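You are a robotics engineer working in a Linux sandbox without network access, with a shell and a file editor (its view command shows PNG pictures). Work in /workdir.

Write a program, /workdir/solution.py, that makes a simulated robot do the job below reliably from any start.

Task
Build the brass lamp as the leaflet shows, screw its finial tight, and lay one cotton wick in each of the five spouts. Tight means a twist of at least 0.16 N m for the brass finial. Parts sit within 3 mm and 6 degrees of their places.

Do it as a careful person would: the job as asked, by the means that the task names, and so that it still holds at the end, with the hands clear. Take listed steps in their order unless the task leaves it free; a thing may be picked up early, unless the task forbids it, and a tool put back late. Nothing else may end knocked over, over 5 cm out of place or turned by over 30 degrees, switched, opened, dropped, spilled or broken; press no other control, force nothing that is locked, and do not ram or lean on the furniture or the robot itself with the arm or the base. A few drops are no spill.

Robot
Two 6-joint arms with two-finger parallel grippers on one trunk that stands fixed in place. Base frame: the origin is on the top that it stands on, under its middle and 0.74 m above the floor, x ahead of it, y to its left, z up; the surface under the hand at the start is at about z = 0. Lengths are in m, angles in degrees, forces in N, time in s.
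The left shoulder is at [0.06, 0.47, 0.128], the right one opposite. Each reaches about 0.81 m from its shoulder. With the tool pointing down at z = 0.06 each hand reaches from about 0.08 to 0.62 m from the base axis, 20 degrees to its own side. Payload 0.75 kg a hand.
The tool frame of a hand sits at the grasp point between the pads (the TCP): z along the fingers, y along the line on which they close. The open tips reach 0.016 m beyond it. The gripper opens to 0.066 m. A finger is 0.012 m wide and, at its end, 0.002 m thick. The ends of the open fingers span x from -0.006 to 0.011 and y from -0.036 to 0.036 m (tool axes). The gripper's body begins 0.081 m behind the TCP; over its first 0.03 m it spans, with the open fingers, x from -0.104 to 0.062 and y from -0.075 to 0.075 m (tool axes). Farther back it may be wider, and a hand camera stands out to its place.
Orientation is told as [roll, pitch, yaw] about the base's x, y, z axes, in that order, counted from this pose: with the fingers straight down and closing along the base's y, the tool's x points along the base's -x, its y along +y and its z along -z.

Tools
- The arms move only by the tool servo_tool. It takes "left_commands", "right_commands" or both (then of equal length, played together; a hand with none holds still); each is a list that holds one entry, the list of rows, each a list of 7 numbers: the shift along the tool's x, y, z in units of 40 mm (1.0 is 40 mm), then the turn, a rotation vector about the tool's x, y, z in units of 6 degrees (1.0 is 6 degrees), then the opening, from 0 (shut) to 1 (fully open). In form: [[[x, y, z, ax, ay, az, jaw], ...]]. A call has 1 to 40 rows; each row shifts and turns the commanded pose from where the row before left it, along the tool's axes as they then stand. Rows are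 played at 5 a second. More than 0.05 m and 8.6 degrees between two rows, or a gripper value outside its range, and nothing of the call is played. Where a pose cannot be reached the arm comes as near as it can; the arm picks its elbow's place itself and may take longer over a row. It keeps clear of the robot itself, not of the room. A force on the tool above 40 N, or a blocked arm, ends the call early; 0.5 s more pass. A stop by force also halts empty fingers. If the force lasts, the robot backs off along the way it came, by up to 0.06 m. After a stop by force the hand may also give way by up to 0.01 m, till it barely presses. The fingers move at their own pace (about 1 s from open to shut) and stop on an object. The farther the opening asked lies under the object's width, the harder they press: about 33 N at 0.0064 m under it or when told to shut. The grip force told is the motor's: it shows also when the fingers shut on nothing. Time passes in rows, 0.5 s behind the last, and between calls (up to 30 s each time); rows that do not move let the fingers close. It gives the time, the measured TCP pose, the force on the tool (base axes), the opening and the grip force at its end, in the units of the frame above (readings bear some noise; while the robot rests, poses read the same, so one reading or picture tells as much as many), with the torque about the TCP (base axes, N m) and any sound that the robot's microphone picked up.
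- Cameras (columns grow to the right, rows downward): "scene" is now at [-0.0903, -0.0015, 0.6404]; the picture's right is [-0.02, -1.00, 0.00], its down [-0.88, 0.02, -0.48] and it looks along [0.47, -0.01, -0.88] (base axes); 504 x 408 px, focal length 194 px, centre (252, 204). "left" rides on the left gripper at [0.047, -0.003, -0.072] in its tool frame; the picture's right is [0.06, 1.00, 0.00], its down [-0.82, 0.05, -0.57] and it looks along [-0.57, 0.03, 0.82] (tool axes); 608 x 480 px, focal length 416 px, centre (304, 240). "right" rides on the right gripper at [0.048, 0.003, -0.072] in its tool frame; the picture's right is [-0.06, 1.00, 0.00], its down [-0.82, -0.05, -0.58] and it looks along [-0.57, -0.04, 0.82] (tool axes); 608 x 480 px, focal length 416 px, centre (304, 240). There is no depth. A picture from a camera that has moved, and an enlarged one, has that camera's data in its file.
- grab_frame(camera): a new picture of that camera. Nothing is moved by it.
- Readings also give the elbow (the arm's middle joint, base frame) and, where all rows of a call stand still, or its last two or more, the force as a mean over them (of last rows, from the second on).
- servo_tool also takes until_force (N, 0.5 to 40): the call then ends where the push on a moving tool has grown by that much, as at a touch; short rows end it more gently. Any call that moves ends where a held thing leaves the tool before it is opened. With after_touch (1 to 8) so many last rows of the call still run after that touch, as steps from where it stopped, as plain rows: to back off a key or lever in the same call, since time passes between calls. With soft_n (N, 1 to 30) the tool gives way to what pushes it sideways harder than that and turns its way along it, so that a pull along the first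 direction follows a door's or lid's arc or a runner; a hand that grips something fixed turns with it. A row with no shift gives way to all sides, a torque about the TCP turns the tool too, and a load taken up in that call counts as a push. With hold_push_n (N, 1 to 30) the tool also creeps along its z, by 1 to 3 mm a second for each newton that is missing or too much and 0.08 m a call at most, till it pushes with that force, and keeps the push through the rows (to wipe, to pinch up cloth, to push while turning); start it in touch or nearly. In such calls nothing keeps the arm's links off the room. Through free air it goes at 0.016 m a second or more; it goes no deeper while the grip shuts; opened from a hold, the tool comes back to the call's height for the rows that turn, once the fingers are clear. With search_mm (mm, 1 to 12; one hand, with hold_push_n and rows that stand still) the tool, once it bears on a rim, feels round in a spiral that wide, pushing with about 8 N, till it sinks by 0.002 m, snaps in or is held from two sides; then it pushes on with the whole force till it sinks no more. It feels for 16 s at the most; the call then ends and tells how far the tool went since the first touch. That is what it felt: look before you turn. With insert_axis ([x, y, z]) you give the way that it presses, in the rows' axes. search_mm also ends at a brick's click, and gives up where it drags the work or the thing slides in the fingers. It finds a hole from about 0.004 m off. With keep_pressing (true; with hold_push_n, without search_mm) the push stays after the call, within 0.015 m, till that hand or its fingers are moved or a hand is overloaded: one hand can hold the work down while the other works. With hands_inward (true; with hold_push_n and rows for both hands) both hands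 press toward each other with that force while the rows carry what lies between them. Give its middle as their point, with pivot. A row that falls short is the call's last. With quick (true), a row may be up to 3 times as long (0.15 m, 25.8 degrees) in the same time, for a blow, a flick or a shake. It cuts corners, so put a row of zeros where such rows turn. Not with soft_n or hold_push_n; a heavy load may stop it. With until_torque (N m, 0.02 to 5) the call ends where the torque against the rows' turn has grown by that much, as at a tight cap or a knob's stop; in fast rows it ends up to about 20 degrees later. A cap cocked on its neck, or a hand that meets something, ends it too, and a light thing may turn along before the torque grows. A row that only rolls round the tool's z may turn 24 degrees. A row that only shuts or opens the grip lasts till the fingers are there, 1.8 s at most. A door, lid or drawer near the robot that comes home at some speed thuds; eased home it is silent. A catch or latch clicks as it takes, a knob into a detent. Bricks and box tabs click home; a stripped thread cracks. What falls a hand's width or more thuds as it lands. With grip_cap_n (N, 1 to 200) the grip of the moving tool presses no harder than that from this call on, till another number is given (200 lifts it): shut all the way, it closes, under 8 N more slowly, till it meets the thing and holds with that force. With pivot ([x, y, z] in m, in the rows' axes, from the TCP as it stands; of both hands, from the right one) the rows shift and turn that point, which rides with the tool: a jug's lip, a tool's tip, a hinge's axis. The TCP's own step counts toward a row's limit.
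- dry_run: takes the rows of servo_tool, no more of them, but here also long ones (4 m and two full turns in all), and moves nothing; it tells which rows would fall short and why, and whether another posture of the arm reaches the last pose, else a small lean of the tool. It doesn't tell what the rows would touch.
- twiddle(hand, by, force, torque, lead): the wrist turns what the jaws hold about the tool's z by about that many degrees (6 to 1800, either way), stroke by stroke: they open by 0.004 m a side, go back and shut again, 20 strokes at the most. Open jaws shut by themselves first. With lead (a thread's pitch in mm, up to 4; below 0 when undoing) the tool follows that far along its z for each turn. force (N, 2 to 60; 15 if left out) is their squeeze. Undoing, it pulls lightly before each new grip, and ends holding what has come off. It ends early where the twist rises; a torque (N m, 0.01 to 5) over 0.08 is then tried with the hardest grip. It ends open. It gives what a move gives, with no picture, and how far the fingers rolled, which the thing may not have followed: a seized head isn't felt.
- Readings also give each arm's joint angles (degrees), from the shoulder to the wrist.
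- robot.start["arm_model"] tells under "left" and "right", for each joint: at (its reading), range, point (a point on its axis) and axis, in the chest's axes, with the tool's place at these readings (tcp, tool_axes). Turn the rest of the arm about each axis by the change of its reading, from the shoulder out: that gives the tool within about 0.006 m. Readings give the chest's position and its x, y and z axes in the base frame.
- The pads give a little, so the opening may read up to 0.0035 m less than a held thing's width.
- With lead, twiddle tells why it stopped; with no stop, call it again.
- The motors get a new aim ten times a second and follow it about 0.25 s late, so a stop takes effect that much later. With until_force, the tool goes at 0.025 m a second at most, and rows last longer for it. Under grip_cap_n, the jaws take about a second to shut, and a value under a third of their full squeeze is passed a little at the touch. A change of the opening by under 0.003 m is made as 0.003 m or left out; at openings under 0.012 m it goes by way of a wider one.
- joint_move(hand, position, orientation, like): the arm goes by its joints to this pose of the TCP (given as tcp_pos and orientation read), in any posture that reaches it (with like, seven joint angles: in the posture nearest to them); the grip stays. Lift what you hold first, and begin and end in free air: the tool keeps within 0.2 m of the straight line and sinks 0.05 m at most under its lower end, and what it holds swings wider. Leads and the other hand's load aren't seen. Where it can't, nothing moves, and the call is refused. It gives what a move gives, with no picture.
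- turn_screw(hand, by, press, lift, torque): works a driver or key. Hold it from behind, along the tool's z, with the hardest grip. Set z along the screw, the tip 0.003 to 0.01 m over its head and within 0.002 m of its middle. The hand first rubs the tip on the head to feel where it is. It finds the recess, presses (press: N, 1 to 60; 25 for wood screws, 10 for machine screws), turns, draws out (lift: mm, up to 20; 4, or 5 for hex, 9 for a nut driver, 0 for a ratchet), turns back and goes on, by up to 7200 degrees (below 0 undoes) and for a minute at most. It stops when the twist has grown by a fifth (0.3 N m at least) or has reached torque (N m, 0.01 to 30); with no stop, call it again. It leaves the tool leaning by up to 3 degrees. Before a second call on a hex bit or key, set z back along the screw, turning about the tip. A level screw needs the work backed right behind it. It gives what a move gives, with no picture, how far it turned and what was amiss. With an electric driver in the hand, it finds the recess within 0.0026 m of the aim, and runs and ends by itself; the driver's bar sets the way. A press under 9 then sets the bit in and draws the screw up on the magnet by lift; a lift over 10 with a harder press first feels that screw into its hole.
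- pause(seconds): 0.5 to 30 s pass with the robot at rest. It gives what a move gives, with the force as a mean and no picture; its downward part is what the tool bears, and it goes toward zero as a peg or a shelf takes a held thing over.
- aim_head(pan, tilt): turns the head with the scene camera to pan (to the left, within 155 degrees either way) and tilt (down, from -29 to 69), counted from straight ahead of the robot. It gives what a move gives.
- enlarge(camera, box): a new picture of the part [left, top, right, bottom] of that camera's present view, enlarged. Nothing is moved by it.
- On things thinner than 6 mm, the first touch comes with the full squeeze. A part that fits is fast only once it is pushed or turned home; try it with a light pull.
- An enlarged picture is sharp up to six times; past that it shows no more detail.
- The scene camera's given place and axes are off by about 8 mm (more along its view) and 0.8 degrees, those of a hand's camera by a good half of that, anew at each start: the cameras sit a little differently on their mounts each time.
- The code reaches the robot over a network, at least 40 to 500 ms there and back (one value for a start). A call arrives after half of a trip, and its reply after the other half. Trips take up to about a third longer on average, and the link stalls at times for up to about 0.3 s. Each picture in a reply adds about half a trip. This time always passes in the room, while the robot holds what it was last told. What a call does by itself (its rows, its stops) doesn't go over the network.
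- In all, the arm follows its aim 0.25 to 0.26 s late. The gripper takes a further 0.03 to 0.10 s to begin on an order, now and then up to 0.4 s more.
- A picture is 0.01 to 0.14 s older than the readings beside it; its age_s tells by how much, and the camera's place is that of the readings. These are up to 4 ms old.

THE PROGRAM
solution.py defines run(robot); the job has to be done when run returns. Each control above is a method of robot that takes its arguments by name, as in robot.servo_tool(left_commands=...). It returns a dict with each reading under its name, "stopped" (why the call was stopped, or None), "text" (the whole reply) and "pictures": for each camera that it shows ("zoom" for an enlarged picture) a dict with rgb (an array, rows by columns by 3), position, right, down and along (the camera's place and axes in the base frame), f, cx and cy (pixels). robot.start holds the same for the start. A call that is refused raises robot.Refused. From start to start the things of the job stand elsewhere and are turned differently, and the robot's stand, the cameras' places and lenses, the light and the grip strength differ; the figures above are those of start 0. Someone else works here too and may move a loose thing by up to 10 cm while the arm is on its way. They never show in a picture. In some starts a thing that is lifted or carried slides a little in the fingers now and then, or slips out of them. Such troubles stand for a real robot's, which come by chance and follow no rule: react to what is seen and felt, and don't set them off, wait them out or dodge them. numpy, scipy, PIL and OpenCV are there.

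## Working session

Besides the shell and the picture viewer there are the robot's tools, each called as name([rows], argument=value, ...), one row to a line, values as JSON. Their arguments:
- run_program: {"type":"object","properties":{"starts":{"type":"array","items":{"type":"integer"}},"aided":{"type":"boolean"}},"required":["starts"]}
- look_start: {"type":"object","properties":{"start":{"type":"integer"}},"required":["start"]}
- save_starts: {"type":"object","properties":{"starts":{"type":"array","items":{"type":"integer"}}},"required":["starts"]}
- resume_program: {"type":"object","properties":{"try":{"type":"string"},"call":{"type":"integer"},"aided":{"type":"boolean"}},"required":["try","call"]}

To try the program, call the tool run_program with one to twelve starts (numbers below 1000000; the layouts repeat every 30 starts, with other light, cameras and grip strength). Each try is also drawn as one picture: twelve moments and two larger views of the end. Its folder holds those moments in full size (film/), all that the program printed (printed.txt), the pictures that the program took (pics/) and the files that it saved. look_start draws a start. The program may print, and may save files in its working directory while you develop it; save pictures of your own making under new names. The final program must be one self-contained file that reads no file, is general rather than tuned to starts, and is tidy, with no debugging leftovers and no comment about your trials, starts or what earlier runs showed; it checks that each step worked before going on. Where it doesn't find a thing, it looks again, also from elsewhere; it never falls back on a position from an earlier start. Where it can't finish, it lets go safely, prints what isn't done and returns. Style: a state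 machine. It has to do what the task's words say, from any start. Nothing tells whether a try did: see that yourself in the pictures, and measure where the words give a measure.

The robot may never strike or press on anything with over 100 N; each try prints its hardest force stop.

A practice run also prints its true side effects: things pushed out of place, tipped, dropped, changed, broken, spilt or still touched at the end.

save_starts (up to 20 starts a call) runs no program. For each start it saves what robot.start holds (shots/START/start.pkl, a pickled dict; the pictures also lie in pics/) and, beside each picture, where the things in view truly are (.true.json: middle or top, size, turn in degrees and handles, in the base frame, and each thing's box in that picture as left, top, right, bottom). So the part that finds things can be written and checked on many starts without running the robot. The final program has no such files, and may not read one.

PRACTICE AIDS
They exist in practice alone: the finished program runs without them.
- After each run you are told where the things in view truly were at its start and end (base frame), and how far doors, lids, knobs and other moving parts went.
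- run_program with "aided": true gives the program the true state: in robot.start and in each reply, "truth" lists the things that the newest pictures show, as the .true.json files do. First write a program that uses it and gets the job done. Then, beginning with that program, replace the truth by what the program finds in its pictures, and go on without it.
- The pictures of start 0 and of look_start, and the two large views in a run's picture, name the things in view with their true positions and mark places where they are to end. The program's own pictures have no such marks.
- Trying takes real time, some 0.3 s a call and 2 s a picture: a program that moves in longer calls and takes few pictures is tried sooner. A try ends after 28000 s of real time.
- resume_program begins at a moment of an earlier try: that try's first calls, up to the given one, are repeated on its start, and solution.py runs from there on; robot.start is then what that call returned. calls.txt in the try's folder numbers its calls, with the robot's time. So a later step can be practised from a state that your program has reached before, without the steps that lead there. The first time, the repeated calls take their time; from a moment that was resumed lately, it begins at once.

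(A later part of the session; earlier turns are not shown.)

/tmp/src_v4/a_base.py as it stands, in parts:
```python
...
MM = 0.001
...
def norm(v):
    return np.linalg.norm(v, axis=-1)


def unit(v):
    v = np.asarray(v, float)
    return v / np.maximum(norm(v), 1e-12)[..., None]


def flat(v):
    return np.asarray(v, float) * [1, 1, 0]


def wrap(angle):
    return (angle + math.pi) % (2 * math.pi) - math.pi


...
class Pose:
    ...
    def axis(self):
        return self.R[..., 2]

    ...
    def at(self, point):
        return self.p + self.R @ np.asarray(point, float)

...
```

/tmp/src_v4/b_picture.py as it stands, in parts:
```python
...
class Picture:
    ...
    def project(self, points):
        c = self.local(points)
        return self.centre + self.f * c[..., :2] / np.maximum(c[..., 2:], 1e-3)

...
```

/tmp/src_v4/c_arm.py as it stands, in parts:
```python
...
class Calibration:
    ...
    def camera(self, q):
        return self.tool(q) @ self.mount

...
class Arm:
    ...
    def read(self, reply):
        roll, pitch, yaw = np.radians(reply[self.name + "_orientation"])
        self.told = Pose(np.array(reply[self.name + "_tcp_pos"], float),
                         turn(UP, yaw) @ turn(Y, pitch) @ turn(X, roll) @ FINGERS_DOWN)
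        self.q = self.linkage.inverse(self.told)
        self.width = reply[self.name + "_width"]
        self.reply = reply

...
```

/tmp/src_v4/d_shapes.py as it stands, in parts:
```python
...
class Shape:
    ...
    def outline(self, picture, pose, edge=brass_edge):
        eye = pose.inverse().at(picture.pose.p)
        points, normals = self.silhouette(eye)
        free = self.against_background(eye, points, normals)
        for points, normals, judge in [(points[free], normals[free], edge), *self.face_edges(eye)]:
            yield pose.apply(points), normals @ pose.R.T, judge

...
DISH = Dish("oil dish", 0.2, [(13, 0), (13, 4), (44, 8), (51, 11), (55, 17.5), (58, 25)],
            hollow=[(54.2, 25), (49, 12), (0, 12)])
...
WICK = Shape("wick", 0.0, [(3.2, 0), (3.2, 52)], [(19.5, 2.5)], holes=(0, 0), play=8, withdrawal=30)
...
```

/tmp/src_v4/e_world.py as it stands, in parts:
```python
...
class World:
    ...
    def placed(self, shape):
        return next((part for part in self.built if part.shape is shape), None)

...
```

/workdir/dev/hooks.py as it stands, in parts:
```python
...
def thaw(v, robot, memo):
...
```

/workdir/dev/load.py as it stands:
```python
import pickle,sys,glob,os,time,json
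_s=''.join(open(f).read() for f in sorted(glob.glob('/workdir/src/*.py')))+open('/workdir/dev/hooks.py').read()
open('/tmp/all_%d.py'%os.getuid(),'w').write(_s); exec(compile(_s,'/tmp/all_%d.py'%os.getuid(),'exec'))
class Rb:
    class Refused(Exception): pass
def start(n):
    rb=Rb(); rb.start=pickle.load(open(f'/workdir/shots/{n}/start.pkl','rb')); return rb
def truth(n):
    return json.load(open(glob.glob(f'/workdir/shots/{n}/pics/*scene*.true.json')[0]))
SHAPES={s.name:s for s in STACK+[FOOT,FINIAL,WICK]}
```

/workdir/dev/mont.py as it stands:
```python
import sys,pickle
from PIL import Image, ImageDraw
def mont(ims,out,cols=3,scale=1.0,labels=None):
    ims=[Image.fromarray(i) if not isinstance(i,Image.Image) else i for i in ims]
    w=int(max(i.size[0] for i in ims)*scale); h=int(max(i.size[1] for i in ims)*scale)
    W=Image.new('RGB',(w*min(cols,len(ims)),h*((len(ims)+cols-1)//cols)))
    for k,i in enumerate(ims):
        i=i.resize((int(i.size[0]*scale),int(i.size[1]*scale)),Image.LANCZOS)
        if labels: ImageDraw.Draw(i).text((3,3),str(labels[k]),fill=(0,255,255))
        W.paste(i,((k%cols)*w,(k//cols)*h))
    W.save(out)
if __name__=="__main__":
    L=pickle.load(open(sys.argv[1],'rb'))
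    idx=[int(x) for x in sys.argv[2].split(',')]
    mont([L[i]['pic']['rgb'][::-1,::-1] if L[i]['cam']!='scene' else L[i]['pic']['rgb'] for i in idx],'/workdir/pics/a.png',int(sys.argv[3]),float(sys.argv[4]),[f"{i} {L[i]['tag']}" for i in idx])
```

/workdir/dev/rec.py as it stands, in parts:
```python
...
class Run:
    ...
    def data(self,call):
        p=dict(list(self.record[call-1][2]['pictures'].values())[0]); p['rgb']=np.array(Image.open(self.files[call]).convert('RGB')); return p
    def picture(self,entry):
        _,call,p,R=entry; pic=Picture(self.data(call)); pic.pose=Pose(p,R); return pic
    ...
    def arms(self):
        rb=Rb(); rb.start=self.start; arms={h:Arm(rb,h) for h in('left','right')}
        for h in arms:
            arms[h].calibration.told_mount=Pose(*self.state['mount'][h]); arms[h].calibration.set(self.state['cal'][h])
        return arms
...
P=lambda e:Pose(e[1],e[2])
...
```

View /workdir/pics/a.png

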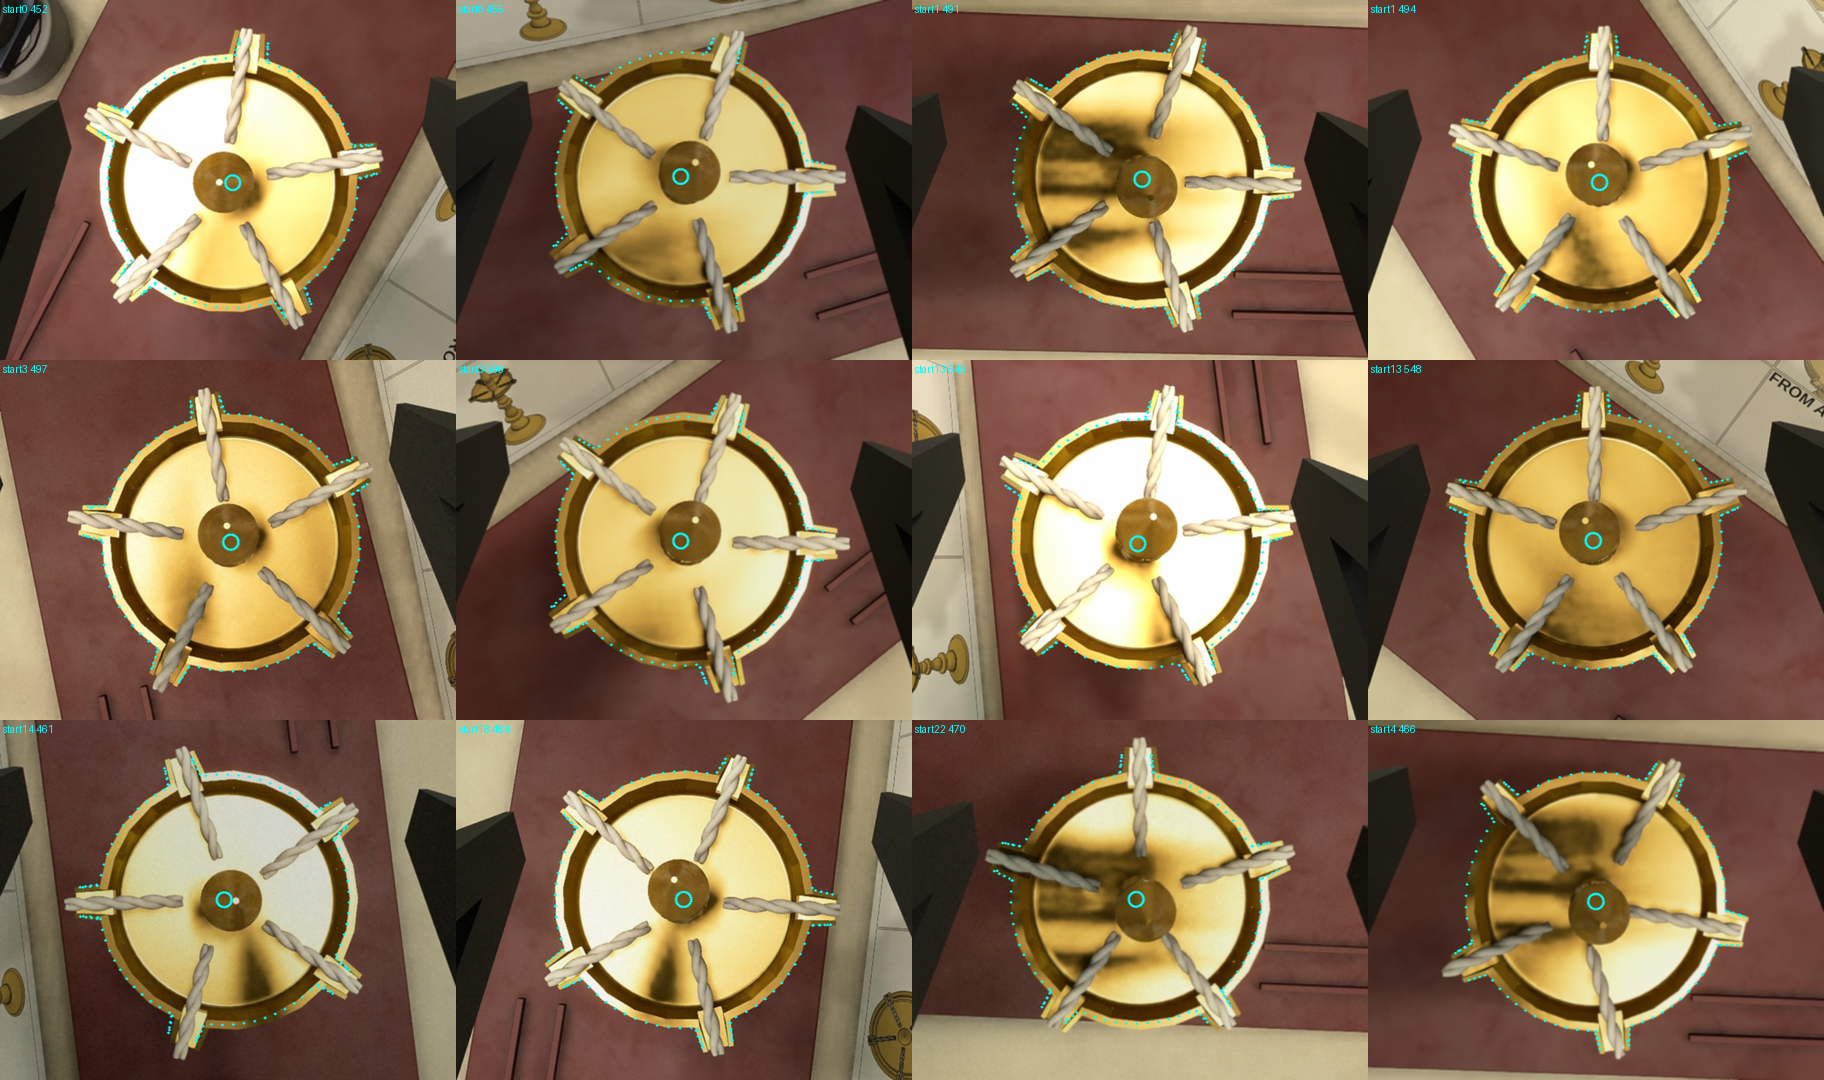

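```bash
cd /workdir; cat > dev/t33.py <<'EOF'
exec(open('/workdir/dev/rec.py').read().split("if __name__")[0])
ims=[];labs=[]
for tag in sys.argv[1:]:
    r=Run(tag)
    es=[e for e in r.kept if e.get('kind')=='dish' and e.get('wick')]
    for e in es[:5]:
        p=r.picture(e['picture']); im=p.rgb.astype(np.uint8).copy()
        for pts,n,j in DISH.outline(p,P(e['fit'])):
            for u in p.project(pts): cv2.circle(im,tuple(np.int32(u*8).tolist()),10,(0,255,255),-1,cv2.LINE_AA,3)
        ims.append(im[::-1,::-1].copy()); labs.append(tag[4:]+' %d'%e['call'])
    for e in es[:5]:
        c=min(k for k in r.files if k>e['call'])
        ims.append(r.data(c)['rgb'][::-1,::-1].copy()); labs.append(tag[4:]+' %d'%c)
mont(ims,'/workdir/pics/a.png',5,0.62,labs)
EOF
python dev/t33.py 016_start0 016_start13
```

```text
(no output)
```

View /workdir/pics/a.png

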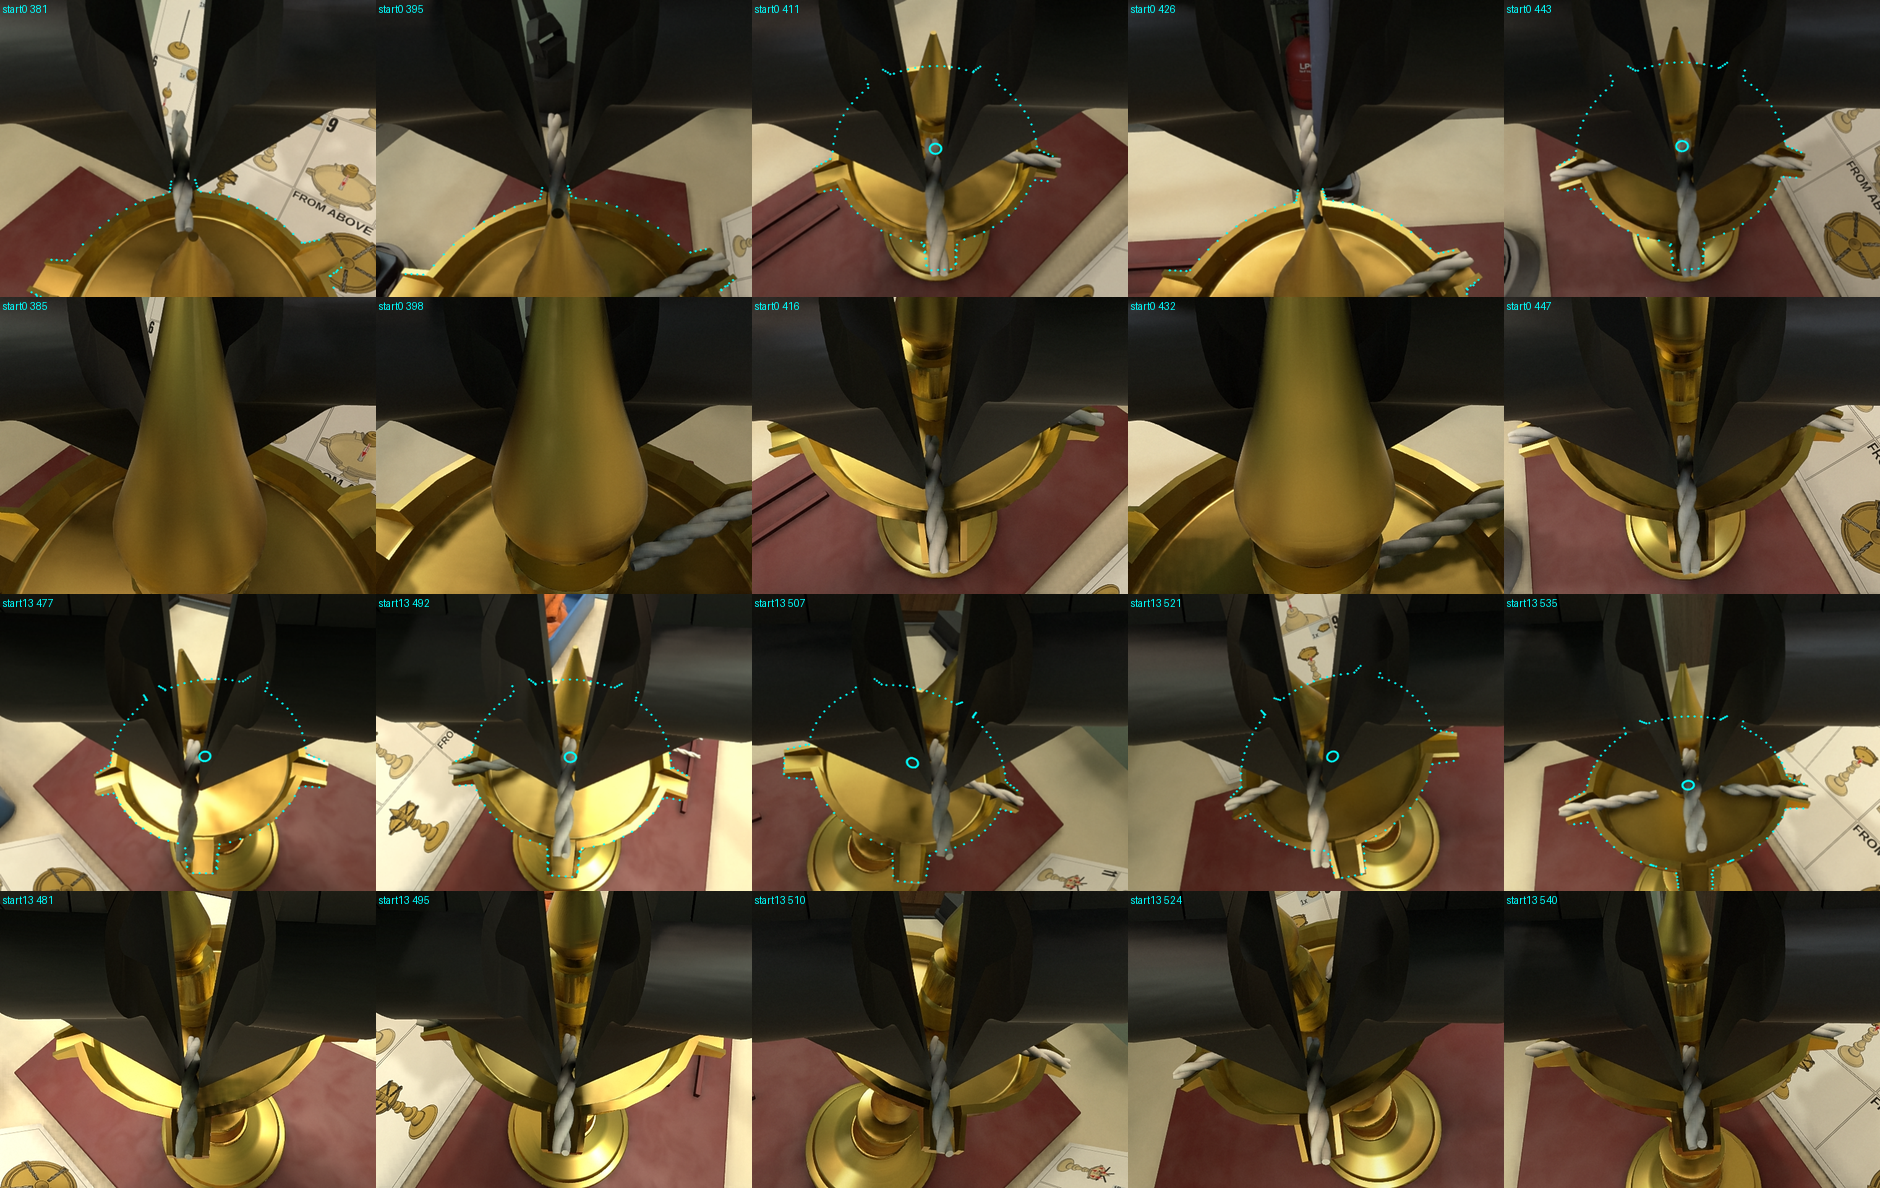

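```bash
cd /workdir; cat dev/load.py; cat > dev/t34.py <<'EOF'
"""collects the wick lays of a run with the truth afterwards -> /tmp/lays_RUN.pkl"""
exec(open('/workdir/dev/rec.py').read().split("if __name__")[0])
def truth_after(r,call,limit):
    for i in range(call,min(limit,len(r.record))):
        rep=r.record[i][2]
        if isinstance(rep,str): continue
        T=rep.get('truth') or []
        f=[t for t in T if 'foot' in t['name']]
        if rep.get('pictures') and f: yield i+1,T,f[0]
out=[]
for d in sorted(glob.glob(f'/workdir/runs/{sys.argv[1]}_start*')):
    tag=os.path.basename(d); r=Run(tag)
    lays=[(c,l) for c,l,_ in r.snaps]
    for k,(c,l) in enumerate(lays):
        if l!='lay_wick' or lays[k+1][1]!='choose': continue
        c2=lays[k+1][0]
        j0=thaw(pickle.loads(zlib.decompress(r.snaps[k][2])),Rb(),{}); j1=thaw(pickle.loads(zlib.decompress(r.snaps[k+1][2])),Rb(),{})
        a0=j0.plan.arm; a1=j1.arms[a0.name]
        e=[e for e in r.kept if e.get('kind')=='dish' and c<e['call']<=c2][0]
        mv=[m for m in r.kept if m.get('kind')=='move' and c<m['call']<=c2 and m['held']][-1]
        load=a1.calibration.tool(mv['q'])@a0.held.pose
        dish=j1.world.placed(DISH).pose
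        mid=load.at(WICK.middle)-a1.bias-dish.p
        rad=unit(flat(j0.plan.goal.at(WICK.middle)-dish.p))
        cam=a1.calibration.camera(mv['q']).p-load.at(WICK.middle)
        az=math.atan2(rad[1],rad[0]); best=None
        nxt=min([cc for cc,ll in lays if ll=='pick' and cc>c2 and thaw(pickle.loads(zlib.decompress([s for s in r.snaps if s[0]==cc and s[1]=='pick'][0][2])),Rb(),{}).plan.part.in_dish]+[9999])
        for cc,T,f in truth_after(r,c2,nxt+1):
            for t in T:
                v=np.array(t['centre'][:2])-f['centre'][:2]
                if 'wick' in t['name'] and norm(v)<0.08 and t['centre'][2]>0.18 and abs(wrap(math.atan2(v[1],v[0])-az))<0.5: best=(norm(v),t,math.atan2(v[1],v[0]))
            if best: break
        tool=a1.calibration.tool(mv['q'])
        roll=math.degrees(math.asin(tool.R[2,1]))
        if best:
            print(tag[4:],c,a0.name,'relay' if j0.plan.part.in_dish else 'first','cam %4.0f'%(cam@rad/MM),'roll %3.0f'%roll,'pitch %3.0f'%math.degrees(math.asin(np.clip(tool.axis@rad,-1,1))),'model r %.1f dz %.1f'%(mid@rad/MM,(load.at(WICK.middle)-a1.bias-j0.plan.goal.at(WICK.middle))[2]/MM),'true %.1f'%(best[0]/MM),'err %.1f'%((best[0]-mid@rad)/MM),'bias change r %.1f z %.1f'%((a1.bias-a0.bias)@rad/MM,(a1.bias-a0.bias)[2]/MM),'daz %.1f'%math.degrees(wrap(best[2]-az)),best[1]['tilt'])
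            out.append(dict(tag=tag,call=c,entry=e,data=r.data(e['picture'][1]),load=(load.p,load.R),dish=(dish.p,dish.R),rad=rad,true=best[0],bias0=a0.bias,bias1=a1.bias,first=not j0.plan.part.in_dish,cam=cam@rad))
pickle.dump(out,open(f'/tmp/lays_{sys.argv[1]}.pkl','wb'))
EOF
OMP_NUM_THREADS=1 python dev/t34.py 016
```

```text
import pickle,sys,glob,os,time,json
_s=''.join(open(f).read() for f in sorted(glob.glob('/workdir/src/*.py')))+open('/workdir/dev/hooks.py').read()
open('/tmp/all_%d.py'%os.getuid(),'w').write(_s); exec(compile(_s,'/tmp/all_%d.py'%os.getuid(),'exec'))
class Rb:
    class Refused(Exception): pass
def start(n):
    rb=Rb(); rb.start=pickle.load(open(f'/workdir/shots/{n}/start.pkl','rb')); return rb
def truth(n):
    return json.load(open(glob.glob(f'/workdir/shots/{n}/pics/*scene*.true.json')[0]))
SHAPES={s.name:s for s in STACK+[FOOT,FINIAL,WICK]}
start0 379 right first cam  -67 roll  -0 pitch  10 model r 45.6 dz 1.2 true 44.2 err -1.4 bias change r 0.4 z -1.1 daz 1.1 10
start0 393 right first cam  -73 roll   0 pitch  15 model r 45.7 dz 0.1 true 44.0 err -1.7 bias change r -1.5 z 0.9 daz 2.8 10
start0 409 right first cam   32 roll   0 pitch   5 model r 45.7 dz -0.6 true 46.4 err 0.7 bias change r 0.0 z 0.0 daz -1.7 11
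start0 424 right first cam  -73 roll   0 pitch  15 model r 45.6 dz -0.6 true 45.0 err -0.6 bias change r -0.5 z -0.7 daz 0.7 11
start0 441 right first cam   32 roll  -0 pitch   5 model r 45.9 dz 1.3 true 46.6 err 0.7 bias change r -0.9 z 0.5 daz 2.5 11
start0 461 left relay cam   53 roll   0 pitch  -5 model r 45.8 dz 0.2 true 44.9 err -0.9 bias change r -0.1 z 0.0 daz 2.3 11
start0 476 right relay cam  -72 roll  -0 pitch  15 model r 46.3 dz 0.6 true 46.4 err 0.1 bias change r -0.4 z 0.3 daz 0.6 11
start0 495 right relay cam   40 roll   0 pitch  -0 model r 45.7 dz 1.2 true 43.0 err -2.7 bias change r 0.0 z 0.0 daz 0.8 10
start0 511 right relay cam   39 roll  -0 pitch   0 model r 45.1 dz -0.6 true 44.7 err -0.4 bias change r 0.0 z 0.0 daz 1.4 10
start0 527 right relay cam   40 roll   0 pitch  -0 model r 44.8 dz 0.1 true 42.1 err -2.8 bias change r 0.2 z -0.0 daz -0.6 10
start0 548 left relay cam   53 roll  -0 pitch  -5 model r 46.3 dz 0.2 true 43.3 err -3.0 bias change r -0.1 z -0.3 daz 0.3 10
start0 565 right relay cam  -73 roll  -0 pitch  15 model r 45.9 dz -0.0 true 45.2 err -0.6 bias change r 0.1 z -0.1 daz -1.5 10
start0 581 right relay cam   46 roll  -0 pitch  -5 model r 44.9 dz 0.6 true 42.2 err -2.7 bias change r 0.0 z 0.0 daz -0.9 10
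start0 596 right relay cam   40 roll  -0 pitch  -0 model r 46.0 dz 0.6 true 44.3 err -1.8 bias change r -0.3 z 0.0 daz -1.0 10
start0 615 left relay cam   54 roll   0 pitch  -5 model r 45.8 dz -0.9 true 44.9 err -0.9 bias change r 0.1 z 0.3 daz -1.7 11
start0 633 right relay cam  -68 roll  -0 pitch  10 model r 46.1 dz -1.2 true 47.0 err 0.9 bias change r -1.0 z 1.0 daz 1.5 11
start0 657 right relay cam   40 roll   0 pitch   0 model r 45.7 dz -1.0 true 40.8 err -4.9 bias change r -0.1 z -0.1 daz -0.6 9
start0 673 right relay cam   41 roll   0 pitch  -0 model r 46.3 dz -0.0 true 43.3 err -3.0 bias change r -0.2 z 0.0 daz -1.4 10
start0 702 right relay cam   41 roll  -0 pitch   0 model r 45.6 dz 1.5 true 44.0 err -1.6 bias change r -0.3 z -0.1 daz 0.7 11
start0 726 right relay cam   48 roll   0 pitch  -5 model r 45.7 dz -0.7 true 38.6 err -7.1 bias change r -0.1 z -0.2 daz -1.1 9
start1 418 left first cam   34 roll   0 pitch   5 model r 45.4 dz -0.2 true 44.4 err -1.0 bias change r 0.7 z -0.9 daz -1.7 11
start1 434 left first cam   34 roll   0 pitch   5 model r 46.3 dz 0.6 true 46.4 err 0.1 bias change r 0.9 z 0.8 daz -0.8 11
start1 448 left first cam  -68 roll  -0 pitch  10 model r 45.9 dz 0.3 true 44.6 err -1.3 bias change r -0.8 z -0.1 daz 0.5 11
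start1 464 right first cam  -34 roll -20 pitch -11 model r 45.4 dz 1.1 true 47.4 err 2.1 bias change r 0.7 z -0.9 daz -1.5 11
start1 480 right first cam   63 roll   0 pitch -20 model r 46.1 dz -0.4 true 46.0 err -0.1 bias change r 0.0 z 0.0 daz -3.1 11
start13 475 left first cam   41 roll  10 pitch  -0 model r 45.3 dz 0.1 true 44.4 err -0.9 bias change r 0.6 z -0.3 daz -0.3 10
start13 490 left first cam   41 roll   0 pitch   0 model r 46.5 dz 0.3 true 44.9 err -1.6 bias change r 0.0 z 0.0 daz -1.3 11
start13 504 right first cam   49 roll -20 pitch  -6 model r 45.7 dz 0.1 true 46.6 err 1.0 bias change r 0.3 z 0.6 daz 0.5 61
start13 519 right first cam   41 roll  20 pitch  -1 model r 45.6 dz -0.0 true 46.0 err 0.5 bias change r 1.3 z 0.4 daz 2.4 11
start13 533 right first cam   62 roll   0 pitch -15 model r 45.6 dz 0.3 true 44.9 err -0.6 bias change r -0.1 z -0.7 daz 1.1 11
start14 367 left first cam   27 roll  -0 pitch   5 model r 45.6 dz -0.6 true 48.3 err 2.8 bias change r 0.0 z 0.0 daz -0.3 12
start14 404 left first cam   26 roll   0 pitch   5 model r 45.3 dz -0.7 true 46.8 err 1.5 bias change r 0.0 z 0.0 daz 0.6 11
start14 417 left first cam  -60 roll   0 pitch  10 model r 45.5 dz 1.2 true 46.2 err 0.7 bias change r -0.5 z -1.9 daz 1.1 11
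start14 432 left first cam  -16 roll   0 pitch -20 model r 45.8 dz -0.4 true 46.5 err 0.7 bias change r 0.1 z 1.1 daz -1.7 11
start14 449 left first cam  -47 roll   0 pitch   0 model r 45.4 dz -0.2 true 45.5 err 0.2 bias change r -0.4 z 0.2 daz -3.0 11
start14 472 left relay cam   27 roll  -0 pitch   5 model r 46.2 dz -0.4 true 44.8 err -1.5 bias change r -0.2 z 0.4 daz 0.4 11
start18 403 right first cam  -67 roll  -0 pitch  10 model r 45.1 dz 0.8 true 44.4 err -0.7 bias change r -0.8 z 1.0 daz 1.2 10
start18 419 right first cam  -66 roll   0 pitch  10 model r 45.9 dz 0.9 true 45.0 err -0.9 bias change r -0.8 z 1.2 daz 0.1 11
start18 434 right first cam   40 roll  -0 pitch   0 model r 45.2 dz -0.7 true 45.5 err 0.3 bias change r -1.6 z -0.3 daz 0.2 11
start18 455 right first cam  -67 roll  -0 pitch  10 model r 45.8 dz -0.4 true 45.9 err 0.1 bias change r -0.8 z 0.5 daz -0.1 11
start18 472 right first cam   31 roll  -0 pitch   5 model r 45.5 dz 0.7 true 45.3 err -0.1 bias change r 1.0 z -0.7 daz 2.9 11
start2 425 left first cam   58 roll  10 pitch -10 model r 45.6 dz -0.4 true 46.0 err 0.5 bias change r 0.4 z -1.0 daz 0.3 11
start2 442 left first cam   56 roll  -0 pitch -10 model r 46.0 dz 1.0 true 46.1 err 0.1 bias change r 0.4 z -0.1 daz 3.3 59
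start2 455 right first cam  -66 roll  30 pitch   4 model r 45.7 dz 0.5 true 45.6 err -0.1 bias change r -2.1 z -1.4 daz 1.4 11
start2 470 right first cam   62 roll  20 pitch -10 model r 46.4 dz 0.6 true 46.5 err 0.1 bias change r 0.4 z 0.6 daz -0.5 11
start2 484 right first cam  -24 roll   0 pitch -20 model r 45.7 dz 0.4 true 44.0 err -1.7 bias change r -0.8 z -0.1 daz -1.3 11
start22 393 left first cam  -65 roll   0 pitch  10 model r 45.6 dz 0.1 true 46.6 err 0.9 bias change r -0.2 z -1.3 daz -0.7 11
start22 406 left first cam  -70 roll   0 pitch  15 model r 45.2 dz 0.9 true 46.1 err 0.9 bias change r -0.2 z -0.6 daz -0.0 11
start22 423 left first cam   33 roll  -0 pitch   5 model r 45.3 dz -0.3 true 45.5 err 0.2 bias change r -0.2 z 0.6 daz -1.1 10
start22 439 left first cam  -66 roll  -0 pitch  10 model r 45.2 dz 1.1 true 45.7 err 0.5 bias change r 0.1 z -0.3 daz 1.4 11
start22 460 left first cam  -22 roll  -0 pitch -20 model r 45.6 dz 0.3 true 44.2 err -1.4 bias change r 0.0 z 0.3 daz -2.1 33
start22 480 left relay cam   39 roll   0 pitch  -0 model r 46.0 dz 0.6 true 46.0 err 0.0 bias change r 0.1 z -0.1 daz -2.1 11
start22 496 left relay cam  -65 roll  -0 pitch  10 model r 45.1 dz -1.0 true 39.6 err -5.6 bias change r -1.1 z 1.1 daz -1.0 9
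start3 416 right first cam  -57 roll -30 pitch   8 model r 45.5 dz -0.7 true 45.2 err -0.4 bias change r 1.5 z -0.7 daz -1.9 11
start3 432 right first cam  -60 roll  20 pitch  10 model r 46.8 dz 0.6 true 46.3 err -0.5 bias change r -0.5 z -0.1 daz -1.1 11
start3 454 right first cam   47 roll  10 pitch -10 model r 45.8 dz -0.7 true 48.1 err 2.3 bias change r 0.3 z -0.1 daz 0.4 12
start3 470 right first cam  -41 roll  10 pitch  -5 model r 45.4 dz -0.9 true 45.5 err 0.1 bias change r -0.5 z -0.5 daz 0.5 11
start3 486 right first cam   47 roll  -0 pitch -10 model r 45.7 dz 1.3 true 47.6 err 2.0 bias change r -0.2 z 0.6 daz 0.1 12
start3 512 right relay cam   47 roll   0 pitch -10 model r 45.3 dz -1.4 true 43.4 err -1.9 bias change r -0.5 z -0.0 daz 0.7 10
start4 381 left first cam  -65 roll   0 pitch  15 model r 46.2 dz -0.6 true 46.7 err 0.5 bias change r -0.5 z -0.4 daz -0.9 11
start4 397 left first cam   26 roll  -0 pitch   5 model r 45.9 dz -0.3 true 49.2 err 3.3 bias change r -0.0 z 0.5 daz -1.3 61
start4 415 left first cam  -59 roll  -0 pitch  10 model r 45.7 dz -0.3 true 46.5 err 0.8 bias change r 0.8 z -1.4 daz 0.7 11
start4 429 right first cam  -39 roll -20 pitch -11 model r 44.6 dz 3.3 true 44.4 err -0.2 bias change r 0.0 z 0.0 daz -2.1 63
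start4 452 right first cam   72 roll  -0 pitch -20 model r 45.6 dz 1.3 true 40.4 err -5.1 bias change r 0.0 z 0.0 daz -0.4 9
start4 477 left relay cam   25 roll  -0 pitch   5 model r 45.5 dz -0.6 true 43.4 err -2.1 bias change r 0.0 z 0.4 daz -1.9 60
start4 495 left relay cam  -52 roll   0 pitch   5 model r 45.9 dz 1.0 true 43.4 err -2.5 bias change r -0.2 z 0.2 daz -1.9 61
start4 512 left relay cam  -51 roll  -0 pitch   4 model r 45.1 dz 1.1 true 43.3 err -1.8 bias change r -0.1 z -0.4 daz 1.5 10
start5 501 left first cam   74 roll  -0 pitch -20 model r 46.1 dz 0.1 true 45.1 err -1.0 bias change r 0.2 z -0.2 daz -0.8 11
start5 519 right first cam  -61 roll  29 pitch   9 model r 45.7 dz -0.2 true 45.4 err -0.4 bias change r 1.0 z 1.0 daz -0.9 11
start5 536 right first cam   37 roll  20 pitch  -1 model r 45.7 dz 0.8 true 47.4 err 1.8 bias change r 0.7 z 0.9 daz 2.6 13
start5 550 right first cam  -40 roll  10 pitch  -5 model r 45.3 dz -0.9 true 44.1 err -1.2 bias change r -0.8 z 0.2 daz 0.0 10
start5 563 right first cam   50 roll   0 pitch -10 model r 45.1 dz 0.0 true 47.8 err 2.7 bias change r 0.8 z 0.0 daz 1.7 12
start5 581 right relay cam  -55 roll -20 pitch   5 model r 45.8 dz -1.3 true 45.5 err -0.3 bias change r -0.0 z -0.8 daz 1.8 11
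start5 596 right relay cam   49 roll  -0 pitch -10 model r 44.8 dz -0.8 true 44.2 err -0.6 bias change r 0.5 z 0.2 daz 1.4 10
```

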